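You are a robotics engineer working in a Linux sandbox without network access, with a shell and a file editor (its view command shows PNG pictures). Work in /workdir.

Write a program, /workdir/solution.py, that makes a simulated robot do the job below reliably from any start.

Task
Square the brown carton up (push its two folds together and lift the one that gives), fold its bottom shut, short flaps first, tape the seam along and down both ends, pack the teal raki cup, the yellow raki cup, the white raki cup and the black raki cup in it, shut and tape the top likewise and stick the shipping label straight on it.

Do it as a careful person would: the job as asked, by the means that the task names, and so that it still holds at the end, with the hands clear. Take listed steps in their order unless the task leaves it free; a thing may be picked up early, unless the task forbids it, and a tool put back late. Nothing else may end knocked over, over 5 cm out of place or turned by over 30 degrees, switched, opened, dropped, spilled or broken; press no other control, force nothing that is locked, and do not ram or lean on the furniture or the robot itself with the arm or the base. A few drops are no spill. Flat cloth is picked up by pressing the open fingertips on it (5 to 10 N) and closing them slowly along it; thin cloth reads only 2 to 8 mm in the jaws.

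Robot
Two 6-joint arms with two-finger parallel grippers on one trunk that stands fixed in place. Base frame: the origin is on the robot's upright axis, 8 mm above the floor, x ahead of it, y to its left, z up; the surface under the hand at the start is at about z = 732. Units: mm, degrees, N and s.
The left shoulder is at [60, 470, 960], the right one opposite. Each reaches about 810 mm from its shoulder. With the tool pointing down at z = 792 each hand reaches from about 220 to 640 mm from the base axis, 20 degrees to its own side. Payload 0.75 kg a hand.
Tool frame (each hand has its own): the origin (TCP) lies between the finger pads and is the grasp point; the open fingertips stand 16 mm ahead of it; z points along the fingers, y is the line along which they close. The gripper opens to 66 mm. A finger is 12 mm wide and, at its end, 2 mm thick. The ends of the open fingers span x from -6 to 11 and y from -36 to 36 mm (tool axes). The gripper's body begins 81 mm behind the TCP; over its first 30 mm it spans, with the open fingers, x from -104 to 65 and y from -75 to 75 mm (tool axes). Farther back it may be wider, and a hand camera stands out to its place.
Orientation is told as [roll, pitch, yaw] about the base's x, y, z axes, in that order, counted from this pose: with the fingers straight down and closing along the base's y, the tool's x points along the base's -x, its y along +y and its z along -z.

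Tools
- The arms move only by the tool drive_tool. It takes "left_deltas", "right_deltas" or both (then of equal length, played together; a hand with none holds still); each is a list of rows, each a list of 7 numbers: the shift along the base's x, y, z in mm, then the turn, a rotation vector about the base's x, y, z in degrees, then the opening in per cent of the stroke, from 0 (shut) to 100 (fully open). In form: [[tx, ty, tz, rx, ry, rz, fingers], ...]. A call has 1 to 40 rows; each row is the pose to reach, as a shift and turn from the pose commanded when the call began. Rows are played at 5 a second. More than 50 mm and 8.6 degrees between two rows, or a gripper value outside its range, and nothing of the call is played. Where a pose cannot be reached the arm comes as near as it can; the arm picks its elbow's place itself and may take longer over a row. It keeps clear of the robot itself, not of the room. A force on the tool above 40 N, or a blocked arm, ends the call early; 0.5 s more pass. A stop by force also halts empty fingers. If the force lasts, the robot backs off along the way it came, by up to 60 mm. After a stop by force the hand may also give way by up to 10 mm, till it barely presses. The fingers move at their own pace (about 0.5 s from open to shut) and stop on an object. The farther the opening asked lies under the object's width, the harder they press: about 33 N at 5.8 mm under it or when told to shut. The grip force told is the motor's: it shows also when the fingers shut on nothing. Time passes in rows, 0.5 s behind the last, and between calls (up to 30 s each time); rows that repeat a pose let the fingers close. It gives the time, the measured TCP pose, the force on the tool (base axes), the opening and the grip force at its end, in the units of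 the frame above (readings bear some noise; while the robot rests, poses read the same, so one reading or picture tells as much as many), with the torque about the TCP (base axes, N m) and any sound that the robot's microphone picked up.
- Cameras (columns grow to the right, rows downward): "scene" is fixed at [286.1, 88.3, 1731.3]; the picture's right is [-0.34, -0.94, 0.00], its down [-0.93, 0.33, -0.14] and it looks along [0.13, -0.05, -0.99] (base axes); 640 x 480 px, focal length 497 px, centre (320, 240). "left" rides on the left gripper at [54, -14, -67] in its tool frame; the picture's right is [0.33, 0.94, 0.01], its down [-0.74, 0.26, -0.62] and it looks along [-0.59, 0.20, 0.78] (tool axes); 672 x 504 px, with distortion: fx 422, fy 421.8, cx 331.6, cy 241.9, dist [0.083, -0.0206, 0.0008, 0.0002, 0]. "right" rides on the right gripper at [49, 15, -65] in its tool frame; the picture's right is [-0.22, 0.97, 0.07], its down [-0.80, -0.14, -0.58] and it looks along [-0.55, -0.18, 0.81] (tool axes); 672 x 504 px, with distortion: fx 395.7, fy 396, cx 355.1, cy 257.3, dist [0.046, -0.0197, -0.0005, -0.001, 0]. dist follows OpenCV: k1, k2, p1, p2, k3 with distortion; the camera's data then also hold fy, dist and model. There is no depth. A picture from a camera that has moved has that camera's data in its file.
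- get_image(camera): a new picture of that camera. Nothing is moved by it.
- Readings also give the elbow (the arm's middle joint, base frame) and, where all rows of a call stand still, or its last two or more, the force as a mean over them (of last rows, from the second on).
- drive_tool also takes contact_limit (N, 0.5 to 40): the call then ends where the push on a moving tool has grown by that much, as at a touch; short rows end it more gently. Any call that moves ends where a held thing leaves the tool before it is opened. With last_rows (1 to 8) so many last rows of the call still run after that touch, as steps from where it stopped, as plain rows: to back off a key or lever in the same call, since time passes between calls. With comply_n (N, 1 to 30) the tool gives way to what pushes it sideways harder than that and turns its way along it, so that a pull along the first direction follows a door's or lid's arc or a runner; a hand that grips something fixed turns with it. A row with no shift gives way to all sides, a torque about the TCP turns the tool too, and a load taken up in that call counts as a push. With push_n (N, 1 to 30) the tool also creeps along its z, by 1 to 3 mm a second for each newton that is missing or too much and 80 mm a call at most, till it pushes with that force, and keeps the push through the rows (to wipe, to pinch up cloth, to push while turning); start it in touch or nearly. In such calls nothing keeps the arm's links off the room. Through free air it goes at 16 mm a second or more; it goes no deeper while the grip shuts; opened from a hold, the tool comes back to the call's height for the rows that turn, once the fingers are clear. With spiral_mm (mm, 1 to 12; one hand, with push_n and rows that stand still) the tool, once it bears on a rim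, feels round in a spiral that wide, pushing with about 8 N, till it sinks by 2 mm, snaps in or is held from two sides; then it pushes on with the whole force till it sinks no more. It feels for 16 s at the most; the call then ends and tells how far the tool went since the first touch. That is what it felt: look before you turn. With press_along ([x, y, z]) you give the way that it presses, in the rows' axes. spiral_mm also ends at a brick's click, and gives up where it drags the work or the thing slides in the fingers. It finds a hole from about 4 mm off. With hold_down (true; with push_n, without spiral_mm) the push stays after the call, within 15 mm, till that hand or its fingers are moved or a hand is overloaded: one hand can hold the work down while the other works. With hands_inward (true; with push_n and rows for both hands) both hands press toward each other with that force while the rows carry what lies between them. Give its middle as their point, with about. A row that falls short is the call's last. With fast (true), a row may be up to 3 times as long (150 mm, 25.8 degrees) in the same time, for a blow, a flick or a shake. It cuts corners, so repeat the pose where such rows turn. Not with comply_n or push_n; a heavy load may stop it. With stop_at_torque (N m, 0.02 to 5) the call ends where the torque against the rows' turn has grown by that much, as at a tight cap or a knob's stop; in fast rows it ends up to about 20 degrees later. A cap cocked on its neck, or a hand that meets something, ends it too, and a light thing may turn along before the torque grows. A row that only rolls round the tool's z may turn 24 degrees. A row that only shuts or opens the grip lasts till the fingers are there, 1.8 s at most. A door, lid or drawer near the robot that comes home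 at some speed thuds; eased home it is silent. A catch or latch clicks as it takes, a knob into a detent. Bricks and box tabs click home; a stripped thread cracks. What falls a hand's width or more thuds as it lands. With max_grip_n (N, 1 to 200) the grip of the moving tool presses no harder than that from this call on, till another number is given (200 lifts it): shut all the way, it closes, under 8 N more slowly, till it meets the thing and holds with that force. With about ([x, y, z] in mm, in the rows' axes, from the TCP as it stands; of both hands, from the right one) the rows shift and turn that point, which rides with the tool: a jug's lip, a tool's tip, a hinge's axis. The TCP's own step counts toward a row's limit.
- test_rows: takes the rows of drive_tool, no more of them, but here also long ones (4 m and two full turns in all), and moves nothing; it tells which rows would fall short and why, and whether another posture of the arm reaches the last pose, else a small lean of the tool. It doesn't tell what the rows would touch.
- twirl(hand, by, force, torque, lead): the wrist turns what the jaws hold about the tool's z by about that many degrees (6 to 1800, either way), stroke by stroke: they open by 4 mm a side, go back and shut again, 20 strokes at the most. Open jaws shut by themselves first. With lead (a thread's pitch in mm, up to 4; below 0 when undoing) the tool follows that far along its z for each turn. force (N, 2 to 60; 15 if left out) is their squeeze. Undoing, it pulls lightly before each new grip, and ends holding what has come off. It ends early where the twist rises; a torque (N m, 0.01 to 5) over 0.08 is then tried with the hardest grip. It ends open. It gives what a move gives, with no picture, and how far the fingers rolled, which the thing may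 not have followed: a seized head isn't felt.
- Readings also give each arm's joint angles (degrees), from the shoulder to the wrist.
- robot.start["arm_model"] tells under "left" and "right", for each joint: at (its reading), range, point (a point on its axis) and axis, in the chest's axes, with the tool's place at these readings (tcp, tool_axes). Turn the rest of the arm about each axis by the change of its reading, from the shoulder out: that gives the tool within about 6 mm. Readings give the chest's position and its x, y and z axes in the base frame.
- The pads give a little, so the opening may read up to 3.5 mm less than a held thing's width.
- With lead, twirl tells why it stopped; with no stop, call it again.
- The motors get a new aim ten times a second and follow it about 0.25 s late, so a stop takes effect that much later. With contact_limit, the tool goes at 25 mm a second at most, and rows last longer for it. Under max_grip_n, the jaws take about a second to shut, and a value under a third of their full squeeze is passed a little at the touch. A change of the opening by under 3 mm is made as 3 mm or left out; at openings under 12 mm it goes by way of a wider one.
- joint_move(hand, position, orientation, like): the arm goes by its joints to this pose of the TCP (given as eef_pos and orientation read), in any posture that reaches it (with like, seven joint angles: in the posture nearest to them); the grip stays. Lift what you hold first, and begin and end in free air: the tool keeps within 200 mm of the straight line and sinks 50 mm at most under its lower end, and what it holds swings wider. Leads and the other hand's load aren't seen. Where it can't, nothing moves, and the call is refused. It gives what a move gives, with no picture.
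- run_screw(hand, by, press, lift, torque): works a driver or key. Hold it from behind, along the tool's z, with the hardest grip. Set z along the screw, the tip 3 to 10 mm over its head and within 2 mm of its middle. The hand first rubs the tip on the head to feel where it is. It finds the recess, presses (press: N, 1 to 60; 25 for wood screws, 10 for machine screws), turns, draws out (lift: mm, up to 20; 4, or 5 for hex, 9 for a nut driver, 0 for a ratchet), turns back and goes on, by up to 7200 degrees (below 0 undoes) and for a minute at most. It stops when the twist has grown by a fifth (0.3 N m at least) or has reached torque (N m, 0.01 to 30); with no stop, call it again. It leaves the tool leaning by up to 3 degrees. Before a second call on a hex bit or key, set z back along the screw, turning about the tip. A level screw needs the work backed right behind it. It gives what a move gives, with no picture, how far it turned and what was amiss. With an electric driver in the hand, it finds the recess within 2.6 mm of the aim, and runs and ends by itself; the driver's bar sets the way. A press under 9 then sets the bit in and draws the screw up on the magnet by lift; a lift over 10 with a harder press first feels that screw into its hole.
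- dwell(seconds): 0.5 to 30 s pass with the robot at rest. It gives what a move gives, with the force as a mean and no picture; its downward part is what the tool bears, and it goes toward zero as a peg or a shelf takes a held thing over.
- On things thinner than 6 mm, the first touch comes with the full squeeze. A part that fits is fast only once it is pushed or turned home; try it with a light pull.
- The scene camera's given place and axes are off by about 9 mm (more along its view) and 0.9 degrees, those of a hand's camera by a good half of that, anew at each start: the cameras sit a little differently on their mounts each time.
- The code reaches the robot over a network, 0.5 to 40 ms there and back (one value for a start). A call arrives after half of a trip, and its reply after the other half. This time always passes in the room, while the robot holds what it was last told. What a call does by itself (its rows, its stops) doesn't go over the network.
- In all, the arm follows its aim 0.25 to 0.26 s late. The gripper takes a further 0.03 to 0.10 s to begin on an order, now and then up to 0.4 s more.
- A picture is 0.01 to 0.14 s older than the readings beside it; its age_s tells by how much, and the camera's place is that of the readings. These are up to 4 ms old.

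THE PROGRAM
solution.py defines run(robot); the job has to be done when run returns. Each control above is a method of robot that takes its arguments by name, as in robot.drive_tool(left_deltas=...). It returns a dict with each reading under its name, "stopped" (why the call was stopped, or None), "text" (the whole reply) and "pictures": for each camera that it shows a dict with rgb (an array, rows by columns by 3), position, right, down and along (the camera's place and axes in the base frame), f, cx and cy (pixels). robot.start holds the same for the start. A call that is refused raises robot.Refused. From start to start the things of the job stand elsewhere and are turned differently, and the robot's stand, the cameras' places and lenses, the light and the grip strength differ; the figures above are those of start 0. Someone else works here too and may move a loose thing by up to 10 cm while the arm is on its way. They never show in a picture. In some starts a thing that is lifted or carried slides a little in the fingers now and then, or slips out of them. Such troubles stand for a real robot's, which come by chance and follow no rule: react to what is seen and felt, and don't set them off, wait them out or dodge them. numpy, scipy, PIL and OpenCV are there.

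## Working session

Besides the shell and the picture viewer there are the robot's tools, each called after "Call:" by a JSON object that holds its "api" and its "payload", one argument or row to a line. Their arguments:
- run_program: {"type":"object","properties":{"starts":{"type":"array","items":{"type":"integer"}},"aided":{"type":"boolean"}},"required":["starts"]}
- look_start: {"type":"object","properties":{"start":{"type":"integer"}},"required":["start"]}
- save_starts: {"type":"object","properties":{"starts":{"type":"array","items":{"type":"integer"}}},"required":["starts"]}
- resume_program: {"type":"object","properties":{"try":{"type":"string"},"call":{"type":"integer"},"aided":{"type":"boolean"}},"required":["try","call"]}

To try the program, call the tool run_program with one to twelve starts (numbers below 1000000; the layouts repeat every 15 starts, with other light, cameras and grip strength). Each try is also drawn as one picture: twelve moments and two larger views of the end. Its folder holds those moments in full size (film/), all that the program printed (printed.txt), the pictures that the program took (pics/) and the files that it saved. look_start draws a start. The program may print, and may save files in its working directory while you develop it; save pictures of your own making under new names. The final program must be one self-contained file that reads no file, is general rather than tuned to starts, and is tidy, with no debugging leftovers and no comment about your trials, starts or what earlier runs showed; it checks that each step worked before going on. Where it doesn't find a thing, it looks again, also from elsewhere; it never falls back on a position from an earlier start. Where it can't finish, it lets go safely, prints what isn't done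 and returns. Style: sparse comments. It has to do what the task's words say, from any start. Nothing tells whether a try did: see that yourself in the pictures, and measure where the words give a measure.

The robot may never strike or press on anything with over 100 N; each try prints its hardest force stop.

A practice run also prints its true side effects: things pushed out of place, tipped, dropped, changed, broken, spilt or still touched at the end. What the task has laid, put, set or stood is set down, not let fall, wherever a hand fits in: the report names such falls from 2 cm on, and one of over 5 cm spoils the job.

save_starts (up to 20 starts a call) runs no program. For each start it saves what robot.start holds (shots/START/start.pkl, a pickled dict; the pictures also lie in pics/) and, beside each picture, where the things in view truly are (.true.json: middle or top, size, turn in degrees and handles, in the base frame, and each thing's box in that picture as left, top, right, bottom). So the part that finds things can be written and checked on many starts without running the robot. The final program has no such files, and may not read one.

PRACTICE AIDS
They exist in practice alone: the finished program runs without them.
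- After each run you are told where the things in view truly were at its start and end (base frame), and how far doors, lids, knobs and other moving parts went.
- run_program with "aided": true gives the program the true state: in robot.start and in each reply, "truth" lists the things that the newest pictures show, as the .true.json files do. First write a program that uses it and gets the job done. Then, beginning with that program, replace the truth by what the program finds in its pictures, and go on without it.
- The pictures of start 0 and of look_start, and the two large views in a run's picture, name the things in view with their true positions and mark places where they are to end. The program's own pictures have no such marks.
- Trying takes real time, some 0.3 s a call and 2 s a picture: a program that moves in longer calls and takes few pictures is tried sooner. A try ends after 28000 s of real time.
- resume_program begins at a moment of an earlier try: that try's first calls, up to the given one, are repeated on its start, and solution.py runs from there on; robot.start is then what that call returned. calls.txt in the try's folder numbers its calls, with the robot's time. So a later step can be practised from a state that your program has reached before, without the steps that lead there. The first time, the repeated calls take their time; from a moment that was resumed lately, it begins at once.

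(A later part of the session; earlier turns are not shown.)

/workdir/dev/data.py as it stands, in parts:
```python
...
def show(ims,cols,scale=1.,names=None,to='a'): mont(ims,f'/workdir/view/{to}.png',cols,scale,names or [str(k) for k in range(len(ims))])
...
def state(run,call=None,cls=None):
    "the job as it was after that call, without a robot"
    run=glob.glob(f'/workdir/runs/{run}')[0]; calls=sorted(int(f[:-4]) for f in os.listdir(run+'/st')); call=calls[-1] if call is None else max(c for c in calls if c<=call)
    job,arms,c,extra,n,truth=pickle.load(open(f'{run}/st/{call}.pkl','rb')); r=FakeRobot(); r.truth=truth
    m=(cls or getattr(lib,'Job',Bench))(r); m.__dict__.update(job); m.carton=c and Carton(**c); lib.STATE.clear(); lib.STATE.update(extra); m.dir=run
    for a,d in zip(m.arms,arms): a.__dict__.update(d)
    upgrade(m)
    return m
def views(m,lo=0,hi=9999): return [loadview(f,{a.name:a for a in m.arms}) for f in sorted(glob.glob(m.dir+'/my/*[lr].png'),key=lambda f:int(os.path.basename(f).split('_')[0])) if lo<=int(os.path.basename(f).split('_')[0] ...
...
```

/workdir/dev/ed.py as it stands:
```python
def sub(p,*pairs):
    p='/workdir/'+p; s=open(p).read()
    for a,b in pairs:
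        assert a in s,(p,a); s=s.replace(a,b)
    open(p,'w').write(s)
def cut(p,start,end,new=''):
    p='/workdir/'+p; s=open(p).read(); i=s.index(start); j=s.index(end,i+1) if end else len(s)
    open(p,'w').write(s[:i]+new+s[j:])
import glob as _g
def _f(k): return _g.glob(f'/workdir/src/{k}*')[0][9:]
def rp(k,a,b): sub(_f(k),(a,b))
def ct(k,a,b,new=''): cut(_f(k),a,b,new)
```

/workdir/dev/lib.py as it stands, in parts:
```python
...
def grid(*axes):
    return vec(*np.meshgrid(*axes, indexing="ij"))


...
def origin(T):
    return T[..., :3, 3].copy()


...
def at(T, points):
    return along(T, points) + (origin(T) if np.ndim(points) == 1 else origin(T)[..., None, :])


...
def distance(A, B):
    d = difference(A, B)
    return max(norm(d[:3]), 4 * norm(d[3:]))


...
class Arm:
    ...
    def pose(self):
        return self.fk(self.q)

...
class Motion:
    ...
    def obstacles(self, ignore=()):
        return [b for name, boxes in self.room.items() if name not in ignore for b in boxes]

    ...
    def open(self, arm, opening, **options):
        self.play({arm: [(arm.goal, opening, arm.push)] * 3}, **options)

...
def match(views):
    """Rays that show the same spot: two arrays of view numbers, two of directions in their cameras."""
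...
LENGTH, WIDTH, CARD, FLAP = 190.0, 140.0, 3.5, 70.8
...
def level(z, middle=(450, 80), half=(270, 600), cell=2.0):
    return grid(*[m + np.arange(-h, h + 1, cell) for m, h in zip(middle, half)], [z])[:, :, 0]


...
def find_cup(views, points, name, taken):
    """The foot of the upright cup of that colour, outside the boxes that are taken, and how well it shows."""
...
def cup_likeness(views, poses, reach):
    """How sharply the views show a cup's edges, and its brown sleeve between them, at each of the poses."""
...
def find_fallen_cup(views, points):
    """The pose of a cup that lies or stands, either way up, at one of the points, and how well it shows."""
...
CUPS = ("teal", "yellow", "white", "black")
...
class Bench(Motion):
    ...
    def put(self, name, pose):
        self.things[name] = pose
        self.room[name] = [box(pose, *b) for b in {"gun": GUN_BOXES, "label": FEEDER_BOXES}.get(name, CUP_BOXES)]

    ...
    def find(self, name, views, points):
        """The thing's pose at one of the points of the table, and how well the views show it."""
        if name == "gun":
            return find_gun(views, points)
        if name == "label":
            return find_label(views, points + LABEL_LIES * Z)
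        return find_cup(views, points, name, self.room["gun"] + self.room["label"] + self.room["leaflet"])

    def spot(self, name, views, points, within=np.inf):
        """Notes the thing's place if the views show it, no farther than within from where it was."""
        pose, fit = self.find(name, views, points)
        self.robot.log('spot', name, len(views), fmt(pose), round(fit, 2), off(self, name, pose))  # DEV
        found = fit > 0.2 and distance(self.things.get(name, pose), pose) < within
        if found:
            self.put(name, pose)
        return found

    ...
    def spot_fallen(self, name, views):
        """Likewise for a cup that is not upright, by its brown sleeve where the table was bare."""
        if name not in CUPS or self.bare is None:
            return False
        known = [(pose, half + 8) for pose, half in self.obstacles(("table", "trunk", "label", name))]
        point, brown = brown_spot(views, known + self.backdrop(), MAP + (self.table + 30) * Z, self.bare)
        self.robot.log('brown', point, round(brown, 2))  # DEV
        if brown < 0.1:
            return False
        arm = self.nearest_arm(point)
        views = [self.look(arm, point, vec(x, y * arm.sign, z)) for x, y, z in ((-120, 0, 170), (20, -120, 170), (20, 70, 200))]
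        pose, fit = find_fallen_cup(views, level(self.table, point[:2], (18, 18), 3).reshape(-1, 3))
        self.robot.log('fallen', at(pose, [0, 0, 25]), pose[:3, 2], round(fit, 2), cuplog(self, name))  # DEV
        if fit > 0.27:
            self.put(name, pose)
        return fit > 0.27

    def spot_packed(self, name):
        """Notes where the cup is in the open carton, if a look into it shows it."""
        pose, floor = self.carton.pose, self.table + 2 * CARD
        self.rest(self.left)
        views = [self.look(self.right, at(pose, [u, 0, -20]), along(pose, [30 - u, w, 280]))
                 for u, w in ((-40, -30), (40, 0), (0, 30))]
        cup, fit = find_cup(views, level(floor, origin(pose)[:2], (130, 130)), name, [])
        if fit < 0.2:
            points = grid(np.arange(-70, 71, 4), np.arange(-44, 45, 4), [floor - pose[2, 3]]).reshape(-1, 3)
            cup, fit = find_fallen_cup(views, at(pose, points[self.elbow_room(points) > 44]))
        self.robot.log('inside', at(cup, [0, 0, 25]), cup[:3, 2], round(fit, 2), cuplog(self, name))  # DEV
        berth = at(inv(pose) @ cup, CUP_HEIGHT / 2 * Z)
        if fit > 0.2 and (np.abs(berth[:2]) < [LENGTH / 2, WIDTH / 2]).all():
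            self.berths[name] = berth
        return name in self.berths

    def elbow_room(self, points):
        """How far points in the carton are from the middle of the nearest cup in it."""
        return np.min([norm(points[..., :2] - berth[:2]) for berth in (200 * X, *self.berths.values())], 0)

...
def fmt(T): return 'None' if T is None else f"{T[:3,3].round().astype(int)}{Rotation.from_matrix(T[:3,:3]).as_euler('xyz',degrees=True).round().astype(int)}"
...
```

```bash
cd /workdir && cat dev/data.py dev/hooks.py exp/x.py exp/all.py dev/build.py; cat dev/s.sh dev/k.sh dev/o.sh; cat p
```

```text
import sys,time,glob; sys.path.insert(0,'/workdir/dev')
from lib import *
from mont import mont
import lib; sys.modules['__main__'].Arm=Arm
def data(s):
    arms,V,P,e,T=pickle.load(open(f'/workdir/dev/ck/cal{s}.pkl','rb'))
    for f in sorted(glob.glob(f'/workdir/shots/{s}/pics/*.true.json')):
        for t in json.load(open(f))['things']: T.setdefault(t['name'].replace('brown carton ',''),t)
    for v in V: v.develop()
    return arms,V,P,e,T
def truez(T): return truth_box(T)[0][2,3]
def show(ims,cols,scale=1.,names=None,to='a'): mont(ims,f'/workdir/view/{to}.png',cols,scale,names or [str(k) for k in range(len(ims))])
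class FakeRobot:
    start=pickle.load(open('/workdir/shots/7/start.pkl','rb')); Refused=KeyboardInterrupt; truth={}
    def log(s,*a): print(*a)
def state(run,call=None,cls=None):
    "the job as it was after that call, without a robot"
    run=glob.glob(f'/workdir/runs/{run}')[0]; calls=sorted(int(f[:-4]) for f in os.listdir(run+'/st')); call=calls[-1] if call is None else max(c for c in calls if c<=call)
    job,arms,c,extra,n,truth=pickle.load(open(f'{run}/st/{call}.pkl','rb')); r=FakeRobot(); r.truth=truth
    m=(cls or getattr(lib,'Job',Bench))(r); m.__dict__.update(job); m.carton=c and Carton(**c); lib.STATE.clear(); lib.STATE.update(extra); m.dir=run
    for a,d in zip(m.arms,arms): a.__dict__.update(d)
    upgrade(m)
    return m
def views(m,lo=0,hi=9999): return [loadview(f,{a.name:a for a in m.arms}) for f in sorted(glob.glob(m.dir+'/my/*[lr].png'),key=lambda f:int(os.path.basename(f).split('_')[0])) if lo<=int(os.path.basename(f).split('_')[0])<=hi]
def unwrap(m,V,s=2.6):
    "top with both end walls folded out, each from its best view"
    S=seam_of(m.carton); out=[]
    for T,ra in((S@shift(-98.5,0,0)@turn(1,-90),(-90,0)),(S,(-112,112)),(S@shift(98.5,0,0)@turn(1,90),(0,90))):
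        mid=at(T,[np.mean(ra),0,0]); v=max(V,key=lambda v:unit(origin(v.pose)-mid)@T[:3,2]); out+=[rect(v,T,ra,(-45,45),s,gam=.8)]; out+=[out[-1][:,:4]*0]
    return np.hstack(out)
# dev helpers, appended to the built program in experiments
import os, sys, json, pickle, time
np.set_printoptions(precision=1,suppress=True,linewidth=220)
MOTION=[]; STATE={}
_take=Motion.take
def _t(m,r): MOTION[:]=[m]; return _take(m,r)
Motion.take=_t
class Spy:
    def __init__(s,robot):
        s.r=robot; s.start=robot.start; s.Refused=robot.Refused; s.n=0; s.truth={}; s.last=robot.start; s.note(robot.start); s.f=open('out.txt','w',buffering=1); s.k=0; s.name=None; s.stops=''
    def note(s,r):
        s.fresh={t['name'].replace('brown carton ',''):t for t in r.get('truth',[]) or []}; s.truth.update(s.fresh)
    def dump(s):
        if MOTION: os.makedirs('st',exist_ok=True); pickle.dump(({k:([vars(g) for g in v] if k=='guesses' else v) for k,v in MOTION[-1].__dict__.items() if k not in('robot','left','right','arms','carton')},[a.__dict__ for a in MOTION[-1].arms],getattr(MOTION[-1],'carton',None) and vars(MOTION[-1].carton),STATE,s.n,s.truth),open(f'st/{s.n}.pkl','wb'))
    def log(s,*a): print(f'#{s.n}',*a,file=s.f)
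    def __getattr__(s,name):
        fn=getattr(s.r,name)
        def call(**kw):
            s.dump(); s.n+=1; r=fn(**kw); s.note(r)
            if 'clock' in r: s.last=r
            ex=[l for l in r['text'].split('\n') if not l.startswith(('left_','right_','chest','clock','taken','stops so far')) and 'joints allow' not in l]
            if ex and name!='test_rows': s.log('>>',' | '.join(ex)[:230])
            if name=='get_image':
                c=r['pictures'][kw['camera']]; os.makedirs('my',exist_ok=True); nm=f"my/{s.n:03d}_{s.name or ''}{kw['camera'][0]}"; s.name=None
                cv2.imwrite(nm+'.png',c['rgb'][:,:,::-1])
                d={k:(v.tolist() if isinstance(v,np.ndarray) else v) for k,v in c.items() if k!='rgb'}; d['camera']=kw['camera']
                d['state']={k:v for k,v in s.last.items() if k not in('pictures','text','truth','arm_model')}; d['truth']=s.fresh
                json.dump(d,open(nm+'.json','w'))
            return r
        return call
    def pic(s,cam,name=''):
        s.name=name+'_'; return s.get_image(camera=cam)
    def angles(s):
        g=lambda n:('%4.0f'%s.fresh[n]['now'] if n in s.fresh else '   ?')
        return 'wall'+g('right wall')+g('left wall')+g('back wall')+' bot LRFB'+''.join(g(k+' bottom flap') for k in('left','right','front','back'))+' top'+''.join(g(k+' top flap') for k in('left','right','front','back'))
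    def box(s): return truth_box(s.fresh)
def truth_box(F):
    th=F['right wall']['now'] if 'right wall' in F else F['left wall']['now'] if 'left wall' in F else 180-F['back wall']['now'] if 'back wall' in F else 90
    c,n=np.cos(np.radians(th)),np.sin(np.radians(th)); d=np.array([c,0,n]); o=np.array([n,0,-c])*1.75
    A=np.array([-95,0,3.5]);B=np.array([95,0,3.5]); P=[];Q=[]
    M={('right wall','pivot'):B,('back wall','pivot'):B+140*d,('left wall','pivot'):A+140*d,('right wall','centre'):B+70*d+o,('left wall','centre'):A+70*d-o,('back wall','centre'):140*d+[0,0,5.25],('brown carton','centre'):[0,0,1.75]}
    for e,sg in(('top',1),('bottom',-1)):
        v=np.array([0,sg,0.])
        M[f'front {e} flap','pivot']=45.7*v+[0,0,1.75]; M[f'back {e} flap','pivot']=45.7*v+140*d+[0,0,5.25]
        M[f'left {e} flap','pivot']=41.7*v+A+70*d-o; M[f'right {e} flap','pivot']=41.7*v+B+70*d+o
    for (k,f),p in M.items():
        if k in F: P.append(p);Q.append(F[k][f])
    if len(P)<3: return None,th
    P=np.array(P,float);Q=np.array(Q,float); R=Rotation.align_vectors(Q-Q.mean(0),P-P.mean(0))[0].as_matrix()
    T=np.eye(4);T[:3,:3]=R;T[:3,3]=Q.mean(0)-R@P.mean(0); return T,th
def fmt(T): return 'None' if T is None else f"{T[:3,3].round().astype(int)}{Rotation.from_matrix(T[:3,:3]).as_euler('xyz',degrees=True).round().astype(int)}"
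def report(spy,m,tag,*arms):
    s=' '.join(f"{a.name[0].upper()} e{difference(a.target,a.pose)[:3].round().astype(int)} F{a.force.round().astype(int)} w{a.width:.0f}" for a in arms)
    spy.log(tag,spy.angles(),fmt(spy.box()[0]),s)
def rect(v,T,ra,rb,s=3,step=20,gam=1.):
    A,B=np.meshgrid(np.arange(ra[0],ra[1],1/s),np.arange(rb[1],rb[0],-1/s))
    im=v.sample(at(T,np.stack([A,B,0*A],-1)),v.rgb)[:,:,::-1]; im=(255*(im/255.)**gam).astype(np.uint8).copy(); ov=im.copy()
    for x in range(int(np.ceil(ra[0]/step))*step,ra[1],step):
        k=int((x-ra[0])*s); cv2.line(ov,(k,0),(k,9999),(0,255,0)); [cv2.putText(i,str(x),(k+2,12),0,.4,(255,0,0)) for i in(ov,im)]
    for y in range(int(np.ceil(rb[0]/step))*step,rb[1],step):
        k=int((rb[1]-y)*s); cv2.line(ov,(0,k),(9999,k),(0,255,0)); [cv2.putText(i,str(y),(2,k-2),0,.4,(255,0,0)) for i in(ov,im)]
    return cv2.addWeighted(im,.7,ov,.3,0)

NAMES=['front','right','back','left']
def true_carton(F,top=False):
    T,th=truth_box(F)
    if T is None: return None
    P=T@shift(70*cos(th),0,3.5+70*sin(th))@turn(0,90)
    g=lambda s,e:F.get(f'{NAMES[s]} {e} flap',{}).get('now',0)
    if top: return Carton(P@turn(0,180),180-th,[g(s,'top') for s in(2,1,0,3)],True)
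    return Carton(P,th,[g(s,'bottom') for s in range(4)])
_st=pickle.load(open('/workdir/shots/7/start.pkl','rb'))
def loadview(png,arms):
    d=json.load(open(png[:-4]+'.json')); d['rgb']=cv2.imread(png)[:,:,::-1].copy(); cam=d['camera']
    for a in arms.values(): a.read(d['state'])
    v=View(d,arms[cam],arms['left' if cam=='right' else 'right']); v.truth=d.get('truth'); v.name=os.path.basename(png)[:-4]; v.state=d.get('state'); return v
def newarms(): return {n:Arm(n,_st) for n in('left','right')}
MOUNT={n:Arm(n,_st).mount for n in('left','right')}
def restore(robot,name,call,cls=None):
    spy=Spy(robot); job,arms,c,extra,spy.n,spy.truth=pickle.load(open(f'/workdir/runs/{name}/st/{call}.pkl','rb')); STATE.update(extra)
    first=robot.start; spy.start=_st; m=(cls or Job)(spy); spy.start=first; m.__dict__.update(job); m.carton=c and Carton(**c); MOTION[:]=[m]
    for a,d in zip(m.arms,arms): a.__dict__.update(d)
    upgrade(m)
    return spy,m
def draw(v,lines,col=(0,255,0),im=None,k=1):
    if im is None: im=cv2.resize(v.rgb[:,:,::-1],None,fx=k,fy=k,interpolation=cv2.INTER_CUBIC)
    k=len(im)/len(v.rgb)
    for l in lines: cv2.polylines(im,[np.int32(((v.project(l)+.5)*k-.5)*16)],False,col,1,cv2.LINE_AA,4)
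    return im
def wire(boxes): return [at(p,np.array([[-1,-1,0],[1,-1,0],[1,1,0],[-1,1,0],[-1,-1,0]])*h) for p,h in boxes]
def true_pose(T,name):
    t=T.get({'gun':'red tape gun','label':'shipping label'}.get(name,name+' raki cup'))
    if not t: return None
    if name=='gun': return place(*t['centre'],t['yaw'])@shift(-92.7,-17.6,0)
    if name=='label': return place(*t['centre'],wrap(t['yaw']+90,180))
    return shift(*t['centre'][:2],t['foot_top_z'][0])
def gauge(m):
    if 'g' not in STATE:
        c=true_carton(m.robot.truth); STATE['g']=m.carton.pose@inv(c.pose) if c else np.eye(4)
        STATE['g']=shift(origin(m.carton.pose)-origin(c.pose)) if c else np.eye(4)
    return STATE['g']
def off(m,name,pose):
    t=true_pose(m.robot.truth,name)
    return None if t is None or pose is None else difference(gauge(m)@t,pose)[[0,1,2,5]]
def coff(m,c):
    if not m.robot.truth: return ''
    t=true_carton(m.robot.fresh,STATE.get('top',False))
    return t and f"off{difference(gauge(m)@t.pose,c.pose)} true {t.shear:.0f} {t.folds}"
def rep(m,tag,*arms): report(m.robot,m,tag,*(arms or m.arms))
import traceback
SHORT='survey square shut tape turn teal yellow white black shut2 tape2 label smooth home rest'.split()
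def retried(m,e): m.robot.log('RETRY',e,[f.name+str(f.lineno) for f in traceback.extract_tb(e.__traceback__)][1:]); m.robot.pic('scene','fail')
def guarded(spy,m,todo):
    try:
        for name,*step in todo:
            spy.log('=====',name,'t',spy.last['clock']); m.attempt(*step)
    except (Failed,spy.Refused) as e: spy.log('FAILED',e)
    spy.log('END t',spy.last['clock'],'cpu',round(time.process_time())); spy.dump()
def whole(spy,m,first='survey',last='rest'): guarded(spy,m,[(n,*s[1:]) for n,s in zip(SHORT,steps(m))][SHORT.index(first):SHORT.index(last)+1])
def upgrade(m):
    for a in m.arms:
        if a.load is None: a.load=(0,np.zeros(3))
    m.__dict__.setdefault('blind',[]); m.guesses=[Carton(**g) for g in m.guesses] or [m.carton]
def auto(robot,*points):
    "restores whichever of the points this try was resumed from"
    def miss(p):
        arms=pickle.load(open(f'/workdir/runs/{p[0]}/st/{p[1]}.pkl','rb'))[1]
        return sum(norm(origin(a['told'])-robot.start[a['name']+'_eef_pos']) for a in arms)
    return restore(robot,*min(points,key=miss))
def true_grip(m,T=None):
    g=(T or m.robot.truth)['red tape gun']; P=inv(m.left.pose)@STATE['g']; h=at(P,g['handles'][0]); c=at(P,g['centre'])
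    T=shift(h); T[:3,:3]=Rotation.align_vectors([c-h,np.cross(c-h,-Y)],[[92.7,17.6,0],Z],weights=[np.inf,1])[0].as_matrix(); return inv(T)
def gfmt(G): return f"x{G[0,3]:.0f} y{G[1,3]:.0f} z{G[2,3]:.0f} p{atan2(-G[2,2],G[0,2]):.1f}"
def rollerlog(m,tag,seen):
    spy,L=m.robot,m.left; c=true_carton(spy.fresh,STATE.get('top',False))
    if c is None or 'red tape gun' not in spy.fresh: return spy.log(tag,'F',L.force.round(),'w',L.width)
    c.pose=STATE['g']@c.pose; G=inv(seam_of(c))@L.pose@inv(true_grip(m))
    spy.log(tag,seen.round(),'true',at(G,ROLLER).round(),f'lean{-atan2(G[0,0],-G[2,0]):.0f}','F',L.force.round(),np.r_[origin(c.pose)[:2],heading(c.pose),c.shear,c.folds[::2].min()].round())
def lablog(m,tag,spot=None):
    if not m.robot.truth: return
    m.picture(m.right); t=m.robot.fresh.get('shipping label'); G=STATE['g']
    m.robot.log(tag,t and (at(inv(m.right.pose)@G,t['centre']).round(),spot is not None and at(inv(spot)@G,t['centre']).round(),round(wrap(t['yaw']+90-heading(m.things['label'] if spot is None else spot),180),1),t['tilt']),m.right.width)
def cuplog(m,name,T=np.eye(4)):
    t=m.robot.truth.get(name+' raki cup'); return t and f"true {at(inv(T)@STATE['g'],t['centre']).round()} {t['tilt']} {t['yaw']}"
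def run(robot):
    spy,m=auto(robot,('093_start32',789))
    m.things['white']=shift(594,-138,m.table); m.things['black']=shift(380,-180,m.table); m.lost[:]=['white','black']; m.berths={'teal':vec(-34,30,0),'yellow':vec(34,30,0)}
    def drop():
        R=m.right; m.right_cup('black'); b=vec(34,-30)
        arm,_=m.take_cup('black',[(R,cup_pinch(-1,15),[cup_berth(m.carton,b)])]); way=m.cup_way(arm,[cup_berth(m.carton,b)])
        m.move(arm.to(shift(along(m.carton.pose,[-20,0,0]))@way[0]@shift(0,0,25)@turn(0,-30)@shift(0,0,-25)@arm.grip)); m.open(arm,40); arm.hold(None)
        m.spot_packed('black'); m.spot_packed('white')
    guarded(spy,m,[('stock',m.take_stock),('drop',drop),('white',m.pack,'white')])
def run(robot):
    spy=Spy(robot); whole(spy,Job(spy))
import sys,glob
parts=[''.join(l for l in open(f) if len(sys.argv)>1 or '# DEV' not in l).strip('\n') for f in sorted(glob.glob('/workdir/src/*.py'))]
if len(sys.argv)>1: parts+=[open('/workdir/dev/hooks.py').read()]+[open(f).read() for f in sys.argv[1:]]
open('/workdir/solution.py','w').write('\n\n\n'.join(parts)+'\n')
open('/workdir/dev/lib.py','w').write('\n\n\n'.join([open(f).read() for f in sorted(glob.glob('/workdir/src/*.py'))]+[open('/workdir/dev/hooks.py').read()]))
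#!/bin/bash
# one line per try: last section, failure, stops
for d in /workdir/runs/$1; do echo "$(basename $d): $(grep ===== $d/out.txt | tail -1 | cut -d' ' -f1,3) $(grep -E 'FAILED|RETRY' $d/out.txt | cut -c1-260) $(grep END $d/out.txt)"; grep '>>' $d/out.txt | grep -vE '>> heard: (rip|snap|, )*$' | cut -c1-170 | head -${2:-4}; grep -A30 Traceback $d/printed.txt | tail -4; done
#!/bin/bash
# key figures per try
for d in /workdir/runs/$1; do echo -n "$(basename $d | cut -d_ -f2): "; sed -E 's/ +/ /g; s/\[ /[/g; s/\.( |\])/\1/g; s/\.0 / /g' $d/out.txt | python3 -c "
import sys,re
o=[]
for l in sys.stdin:
    l=l.strip(); w=l.split()
    if len(w)<3: continue
    if w[1]=='crack': o.append('crack'+w[-1])
    if w[1]=='grip': o.append('|'+w[5]+'/'+w[-1]+' f'+w[6])
    if re.search(r'^#\d+ (-110 -\d+ -29|110 -30 66)',l): k=re.search(r'true (\[[^]]*\])',l)[1]; o[-1:]=[k] if o[-1].startswith('[-') and k[1]=='-' else o[-1:]+[k]
    if w[1]=='red': v=eval(l[l.index('['):]); o.append(f'red{min(v)}/{len(v)}')
    if w[1]=='over': o.append('|'+' '.join(w[2:7]))
    if w[1]=='label': o.append(l[l.index('['):])
print(*o)"; done
#!/bin/bash
# usage: o.sh run_glob [from-section] : compact log
for d in /workdir/runs/$1; do echo "--- $(basename $d)"; sed -n "/===== ${2:-}/,\$p" $d/out.txt | sed -E 's/ +/ /g; s/\[ /[/g; s/ \]/]/g; s/ (bot LRFB|top)( (-?[01]|\?)){4}( |$)/ /g; s/ top( (-?[01]|\?)){4} / /; s/np.float64//g; s/ wall( (89|90|91|\?)){3} bot LRFB( (89|90|91|\?)){4} top/ top/; s/\.( |\])/\1/g; s/\.0 / /g' | sed -E '/>> heard:[^|]*$/{s/#[0-9]+ >> heard: /(/;s/$/)/;N;s/\n/ /}'; grep -A30 Traceback $d/printed.txt | tail -6; done
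#!/bin/bash
# python from stdin with dev/data loaded
cd /workdir; rm -f view/a.png; (echo "from data import *"; cat) > /tmp/p.py; PYTHONPATH=/workdir/dev:$PYTHONPATH python /tmp/p.py 2>&1 | tail -${1:-60}
```

```bash
cd /workdir/dev && (timeout 570 python sim.py 'range(0,8)' > /tmp/s1.txt 2>&1 & timeout 570 python sim.py 'range(8,15)' > /tmp/s2.txt 2>&1; wait); cat /tmp/s1.txt /tmp/s2.txt | cut -c1-200
```

```text
layout 0 414 calls 33 s
layout 1 379 calls 32 s
layout 2 422 calls 31 s
layout 3 374 calls 28 s
layout 4 388 calls 27 s
  tight left lay_down/close_in/plan 30   3gun11
  tight left guarded/attempt/tape 0   3lea18
layout 5 423 calls 28 s
  tight left take_gun/approach/come 49   3j5@1 
  tight left take_gun/approach/come 49   3j5@1 
layout 6 396 calls 29 s
layout 7 389 calls 29 s
layout 8 395 calls 30 s
  tight left take_gun/approach/come 75   2tru1 
  tight left attempt/return_gun/lay_gun 0   2tru1 
layout 9 410 calls 31 s
  tight left take_gun/approach/come 49   3sg0  
  tight left take_gun/approach/come 49   3sg0  
layout 10 376 calls 29 s
layout 11 413 calls 30 s
layout 12 377 calls 28 s
layout 13 386 calls 28 s
  tight left take_gun/approach/come 49  -1sg0  
  tight left attempt/return_gun/lay_gun 0   0j5@0 
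layout 14 421 calls 26 s
```

```bash
cd /workdir && dev/o.sh '097_*' | cut -c1-220 | head -70; ls runs/097_start32/my | tr '\n' ' '
```

```text
--- 097_start32
#789 ===== stock t 1748.3
#803 carton [354 -3 778][0 0 -104] 90 [3 1 -4 1] 0.95 off[2.2 -0.9 0.2 0 -0 0.2] true 91 [1.3 0 -4.6 0.4]
#814 inside [349.5 -6.1 762.9] [0 0 1] 0.25 true [386 -209 753] 88 104.0
#820 spot white 2 [604 -123 731][0 0 0] 0.21 [-24.6 -22.1 11.8 0]
#820 ===== drop t 1792.8
#824 spot black 1 [409 -149 731][0 0 0] 0.15 [22.5 59.9 1.8 0]
#832 spot black 2 None 0 None
#832 brown [392 -212 760.9] 0.75
#841 fallen [386.8 -208.9 754.9] [1 0.2 0] 0.57 true [386 -209 753] 88 104.0
#841 RETRY the right hand has no room to work ['drop2344', 'take_cup1651', 'approach1391', 'come1388', 'reach500', 'choose394']
#860 carton [354 -3 778][0 0 -104] 90 [3 1 -4 1] 0.95 off[2.2 -1.1 0.2 0 -0 0.2] true 91 [1.3 0 -4.6 0.4]
#865 spot black 1 [398 -159 731][0 0 0] 0.16 [12 50.5 1.8 0]
#872 spot black 2 None 0 None
#872 brown [392 -216 760.9] 0.76
#883 fallen [386.6 -208.8 754.9] [1 0.3 0] 0.58 true [386 -209 753] 88 104.0
#886 grasp black cup right 45.9
#899 spot black 2 None 0 None
#899 brown [360 -300 760.9] 0.77
#909 fallen [357.1 -299.6 754.9] [-0.5 0.9 0] 0.61 true [357 -300 753] 88 -151.0
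#914 spot black 1 None 0 None
#921 spot black 2 [442 -232 731][0 0 0] 0.16 [84.5 68.2 1.8 0]
#921 brown [360 -300 760.9] 0.78
#931 fallen [357.5 -299.3 754.9] [-0.5 0.9 0] 0.57 true [357 -300 753] 88 -151.0
#934 grasp black cup right 45.9
#948 spot black 2 [362 -296 731][0 0 0] 0.53 [-0.3 4 -0.2 0]
#952 spot black 1 [362 -296 731][0 0 0] 0.41 [0.3 3.8 -0.2 0]
#954 grasp black cup right 5.1
(thud) #970 inside [318.5 6 762.9] [0 0 1] 0.47 true [315 7 760] 0 -127.0
#982 inside [336.6 -62.3 761.9] [0 0 1] 0.37 true [628 -101 753] 88 128.0
#982 ===== white t 2087.4
#982 END t 2087.4 cpu 25
792_l.json 792_l.png 795_l.json 795_l.png 799_r.json 799_r.png 803_r.json 803_r.png 808_r.json 808_r.png 811_r.json 811_r.png 814_r.json 814_r.png 817_r.json 817_r.png 820_r.json 820_r.png 824_r.json 824_r.png 828_r.json 828_r.png 832_r.json 832_r.png 835_r.json 835_r.png 838_r.json 838_r.png 841_r.json 841_r.png 842_fail_s.json 842_fail_s.png 849_l.json 849_l.png 853_l.json 853_l.png 856_r.json 856_r.png 860_r.json 860_r.png 865_r.json 865_r.png 869_r.json 869_r.png 872_r.json 872_r.png 876_r.json 876_r.png 880_r.json 880_r.png 883_r.json 883_r.png 896_r.json 896_r.png 899_r.json 899_r.png 902_r.json 902_r.png 906_r.json 906_r.png 909_r.json 909_r.png 914_r.json 914_r.png 918_r.json 918_r.png 921_r.json 921_r.png 924_r.json 924_r.png 927_r.json 927_r.png 931_r.json 931_r.png 944_r.json 944_r.png 948_r.json 948_r.png 952_r.json 952_r.png 963_r.json 963_r.png 966_r.json 966_r.png 970_r.json 970_r.png 975_r.json 975_r.png 978_r.json 978_r.png 982_r.json 982_r.png 
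```

```bash
cd /workdir && grep -h -E "spot (teal|yellow|white|black)" runs/09[3-6]_*/out.txt | sed -E 's/ +/ /g' | awk '{print $3,$4}' | sort | uniq -c; grep -h -B1 "packed" runs/09[5-6]_*/out.txt | grep -v '^--' | sed -E 's/ +/ /g' | cut -c1-130 | head -60
```

```text
     31 black 1
      2 black 2
     13 black 27
     25 teal 1
      2 teal 2
     13 teal 27
     23 white 1
     13 white 27
     22 yellow 1
      1 yellow 2
     13 yellow 27
#694 spot teal 1 [398 23 740][0 0 0] 0.36 [ 1.7 -3.9 0.3 0. ]
#694 packed [-34. 30.] true [-39. 33. -15.] 0 41.0
#710 spot yellow 1 [382 -43 740][0 0 0] 0.38 [3.2 1.6 0.3 0. ]
#710 packed [34. 30.] true [ 34. 34. -15.] 0 -100.0
#728 spot white 1 [333 33 740][0 0 0] 0.27 [-0.2 -5.5 0.3 0. ]
#728 packed [-34. -30.] true [-35. -31. -15.] 0 -83.0
#779 spot black 1 [311 -28 740][0 0 0] 0.32 [-2.9 0.4 0.3 0. ]
#779 packed [ 34. -30.] true [ 35. -33. -15.] 0 30.0
#493 spot teal 1 None 0 None
#493 packed [-34. 30.] true [-33. 31. -14.] 0 118.0
#522 spot yellow 1 None 0 None
#522 packed [34. 30.] true [ 37. 33. -14.] 0 152.0
#552 spot white 1 None 0 None
#552 packed [-34. -30.] true [-33. -29. -14.] 0 -147.0
#581 spot black 1 None 0 None
#581 packed [ 34. -33.] true [ 37. -33. -14.] 0 -152.0
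#701 spot teal 1 None 0 None
#701 packed [-34. 30.] true [-35. 32. -15.] 0 -76.0
#731 spot yellow 1 None 0 None
#731 packed [34. 30.] true [ 34. 30. -15.] 0 62.0
#760 spot white 1 None 0 None
#760 packed [-34. -30.] true [-33. -30. -15.] 0 -58.0
#790 spot black 1 None 0 None
#790 packed [ 34. -30.] true [ 36. -31. -15.] 0 95.0
#714 spot teal 1 [391 27 753][0 0 0] 0.42 [-0.6 2.8 0.1 0. ]
#714 packed [-34. 30.] true [-36. 31. -15.] 0 100.0
#733 spot yellow 1 [369 -47 753][0 0 0] 0.39 [-1.6 -2.9 0.1 0. ]
#733 packed [34. 30.] true [ 35. 28. -15.] 0 26.0
#750 spot white 1 [338 32 753][0 0 0] 0.39 [ 6.4 -7.7 0.1 0. ]
#750 packed [-34. -30.] true [-36. -32. -15.] 0 -95.0
#768 spot black 1 [309 -31 753][0 0 0] 0.34 [ 1. -0.4 0.1 0. ]
#768 packed [ 34. -33.] true [ 38. -35. -15.] 0 60.0
#490 spot teal 1 [401 21 746][0 0 0] 0.35 [-0.9 -1.3 0.4 0. ]
#490 packed [-34. 30.] true [-36. 36. -16.] 0 172.0
#508 spot yellow 1 [379 -46 746][0 0 0] 0.36 [-1.4 -1.3 0.4 0. ]
#508 packed [34. 30.] true [ 34. 34. -16.] 0 -176.0
#525 spot white 1 [335 42 746][0 0 0] 0.31 [-2.9 1. 0.4 0. ]
#525 packed [-34. -30.] true [-37. -31. -16.] 0 88.0
#542 spot black 1 [316 -25 746][0 0 0] 0.3 [-3.9 1.5 0.4 0. ]
#542 packed [ 34. -30.] true [ 34. -30. -16.] 0 96.0
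#464 spot teal 1 [397 18 743][0 0 0] 0.32 [ 4.9 0.5 -0.2 0. ]
#464 packed [-34. 30.] true [-33. 28. -16.] 0 174.0
#482 spot yellow 1 [379 -48 743][0 0 0] 0.35 [ 2.9 -2.5 -0.2 0. ]
#482 packed [34. 30.] true [ 32. 29. -16.] 0 -37.0
#500 spot white 1 [333 38 743][0 0 0] 0.3 [ 1.7 0. -0.2 0. ]
#500 packed [-34. -30.] true [-37. -36. -16.] 0 8.0
#518 spot black 1 [316 -33 743][0 0 0] 0.29 [ 1.6 0.8 -0.2 0. ]
#518 packed [ 34. -30.] true [ 36. -34. -16.] 0 -152.0
#503 spot teal 1 [397 20 748][0 0 0] 0.26 [3.4 1.3 0.4 0. ]
#503 packed [-34. 30.] true [-31. 32. -16.] 0 -72.0
#521 spot yellow 1 [378 -44 748][0 0 0] 0.26 [ 2.2 -1.8 0.4 0. ]
#521 packed [34. 30.] true [ 32. 31. -16.] 0 -13.0
#538 spot white 1 None 0 None
#538 packed [-34. -30.] true [-32. -32. -16.] 0 -140.0
#567 spot black 1 [313 -23 748][0 0 0] 0.22 [-3.7 2.7 0.4 0. ]
#567 packed [ 34. -30.] true [ 33. -30. -16.] 0 17.0
```

```bash
cd /workdir && ./p <<'E'
m=state('097_*')
V=views(m,805,820)+views(m,972,982)
show([v.rgb[:,:,::-1] for v in V],4,.62,[v.name for v in V])
E
```

```text
(no output)
```

View /workdir/view/a.png

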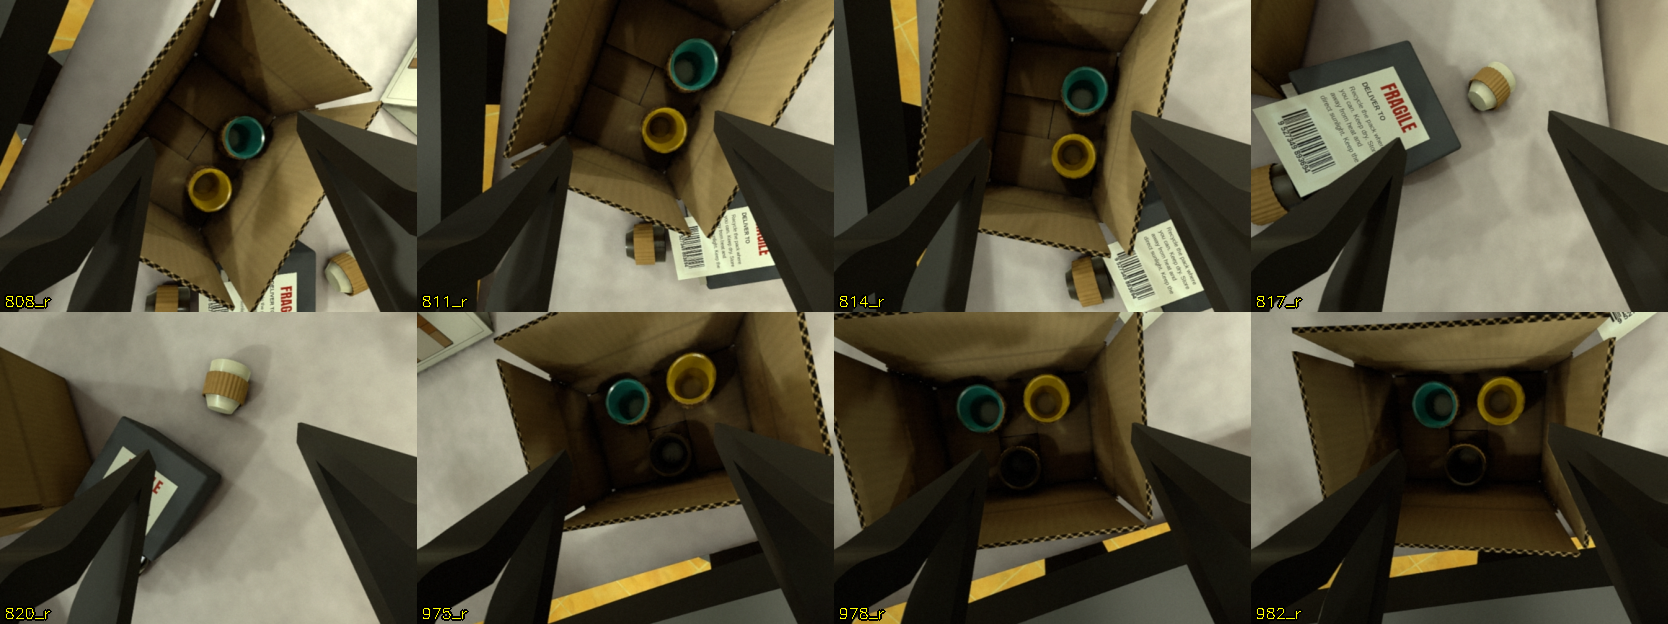

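```bash
cd /workdir && ./p <<'E'
for call,lo in((814,805),(982,972)):
    m=state('097_*',call); V=views(m,lo,call); pose,floor=m.carton.pose,m.table+2*CARD
    for n in CUPS:
        cup,fit=find_cup(V,level(floor,origin(pose)[:2],(130,130)),n,[])
        print(call,n,fmt(cup),round(fit,2),cup is not None and cup_likeness(V,cup[None],1.2).round(2)*100)
    points = grid(np.arange(-70, 71, 4), np.arange(-44, 45, 4), [floor - pose[2, 3]]).reshape(-1, 3)
    cup,fit=find_fallen_cup(V,at(pose,points[m.elbow_room(points)>44])); print(lib.STATE['fits'])
import re
for run in sorted(glob.glob('/workdir/runs/09[3-6]_*')):
    f={}
    for l in open(run+'/out.txt'):
        w=re.match(r'#\d+ spot (\w+) (\d+) (\[.*?\]\[.*?\]|None) (\S+)',l)
        if w and w[1] in CUPS: f.setdefault(w[2],[]).append(float(w[4]))
        w=re.match(r'#\d+ inside \[.*?\] (\[.*?\]) (\S+)',l)
        if w: f.setdefault('in',[]).append(float(w[2]))
    print(run[-11:],f)
E
```

```text
814 teal [397  19 738][0 0 0] 0.59 [63.]
814 yellow [376 -49 738][0 0 0] 0.63 [61.]
814 white None 0 False
814 black [349  -6 738][0 0 0] 0.25 [24.]
[[337.1 -69.3 738.5   6.3  88.7  28.2]
 [342.4 -70.3 738.1 231.1  89.5  28.8]
 [338.9 -67.  738.7  24.8  88.2  33.3]
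 [338.7 -67.1 738.6  25.5  89.7  32.7]
 [338.1 -62.9 737.8 206.4  92.6  32.3]
 [341.1 -70.4 737.6 200.6  94.6  33.5]]
982 teal [394  22 738][0 0 0] 0.58 [62.]
982 yellow [375 -45 738][0 0 0] 0.62 [60.]
982 white None 0 False
982 black [314   9 738][0 0 0] 0.48 [51.]
[[363.8  55.8 738.4 143.3  94.2  30.5]
 [348.1  38.6 737.6 194.5  88.   35. ]
 [350.1  46.9 737.6 152.9  96.3  34.1]
 [347.7  41.7 739.   12.2  90.4  32.2]
 [348.3  38.8 737.8 194.6  88.1  34.8]
 [350.5  36.5 738.1  -4.6   1.3  33.1]]
093_start32 {'1': [0.39, 0.39, 0.39, 0.4]}
094_start45 {'27': [0.77, 0.72, 0.6, 0.68], '1': [0.0, 0.44, 0.42], '2': [0.58]}
094_start47 {'27': [0.48, 0.51, 0.61, 0.38], '1': [0.39, 0.31, 0.28, 0.4], '2': [0.55]}
094_start48 {'27': [0.54, 0.53, 0.53, 0.42], '1': [0.4]}
094_start49 {'27': [0.59, 0.62, 0.58, 0.62], '1': [0.39, 0.38]}
094_start50 {'27': [0.55, 0.56, 0.59, 0.58], '1': [0.4, 0.38, 0.29]}
095_start49 {'27': [0.59, 0.62, 0.57, 0.62], '1': [0.41, 0.41, 0.39, 0.38, 0.0, 0.4, 0.36, 0.4, 0.38, 0.36, 0.27, 0.4, 0.39, 0.32], '2': [0.55, 0.51, 0.5]}
095_start51 {'27': [0.62, 0.6, 0.54, 0.59], '1': [0.31, 0.26, 0.25, 0.29, 0.26, 0.0, 0.28, 0.0, 0.33, 0.0, 0.23, 0.0], 'in': [0.53, 0.62, 0.59, 0.5]}
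095_start52 {'27': [0.58, 0.56, 0.54, 0.44], '1': [0.34, 0.38, 0.28, 0.0, 0.36, 0.0, 0.34, 0.0, 0.3, 0.0], 'in': [0.58, 0.66, 0.49, 0.56]}
095_start53 {'27': [0.64, 0.58, 0.6, 0.56], '1': [0.34, 0.37, 0.36, 0.38, 0.41, 0.42, 0.37, 0.39, 0.38, 0.39, 0.39, 0.34]}
096_start54 {'27': [0.64, 0.67, 0.56, 0.66], '1': [0.4, 0.41, 0.42, 0.42, 0.35, 0.4, 0.36, 0.36, 0.31, 0.44, 0.3]}
096_start55 {'27': [0.62, 0.6, 0.62, 0.59], '1': [0.46, 0.41, 0.47, 0.32, 0.47, 0.35, 0.44, 0.3, 0.45, 0.29]}
096_start56 {'27': [0.69, 0.59, 0.49, 0.56], '1': [0.39, 0.42, 0.39]}
096_start59 {'27': [0.68, 0.63, 0.58, 0.75], '1': [0.37, 0.42, 0.41, 0.43, 0.41, 0.26, 0.43, 0.26, 0.38, 0.0, 0.42, 0.22], 'in': [0.47]}
```

```bash
cd /workdir && python - <<'E'
import sys; sys.path.insert(0,'dev')
from ed import *
rp('70','found = fit > 0.2 and distance(self.things.get(name, pose), pose) < within','least = 0.3 if name in CUPS and len(views) > 1 else 0.2\n        found = fit > least and distance(self.things.get(name, pose), pose) < within')
rp('70','''        if fit < 0.2:
            points = grid''','''        if fit < 0.4:
            points = grid''')
rp('70','if fit > 0.2 and (np.abs(berth','if fit >= 0.4 and (np.abs(berth')
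rp('70','''        if fit > 0.27:
            self.put(name, pose)
        return fit > 0.27''','''        if fit > 0.3:
            self.put(name, pose)
        return fit > 0.3''')
rp('70','self.room["gun"] + self.room["label"] + self.room["leaflet"])','self.obstacles(("table", "trunk", "carton") + CUPS))')
E
python dev/build.py exp/all.py && cd dev && timeout 300 python sim.py '[2]' && cd ..
```

```text
layout 2 422 calls 34 s
```

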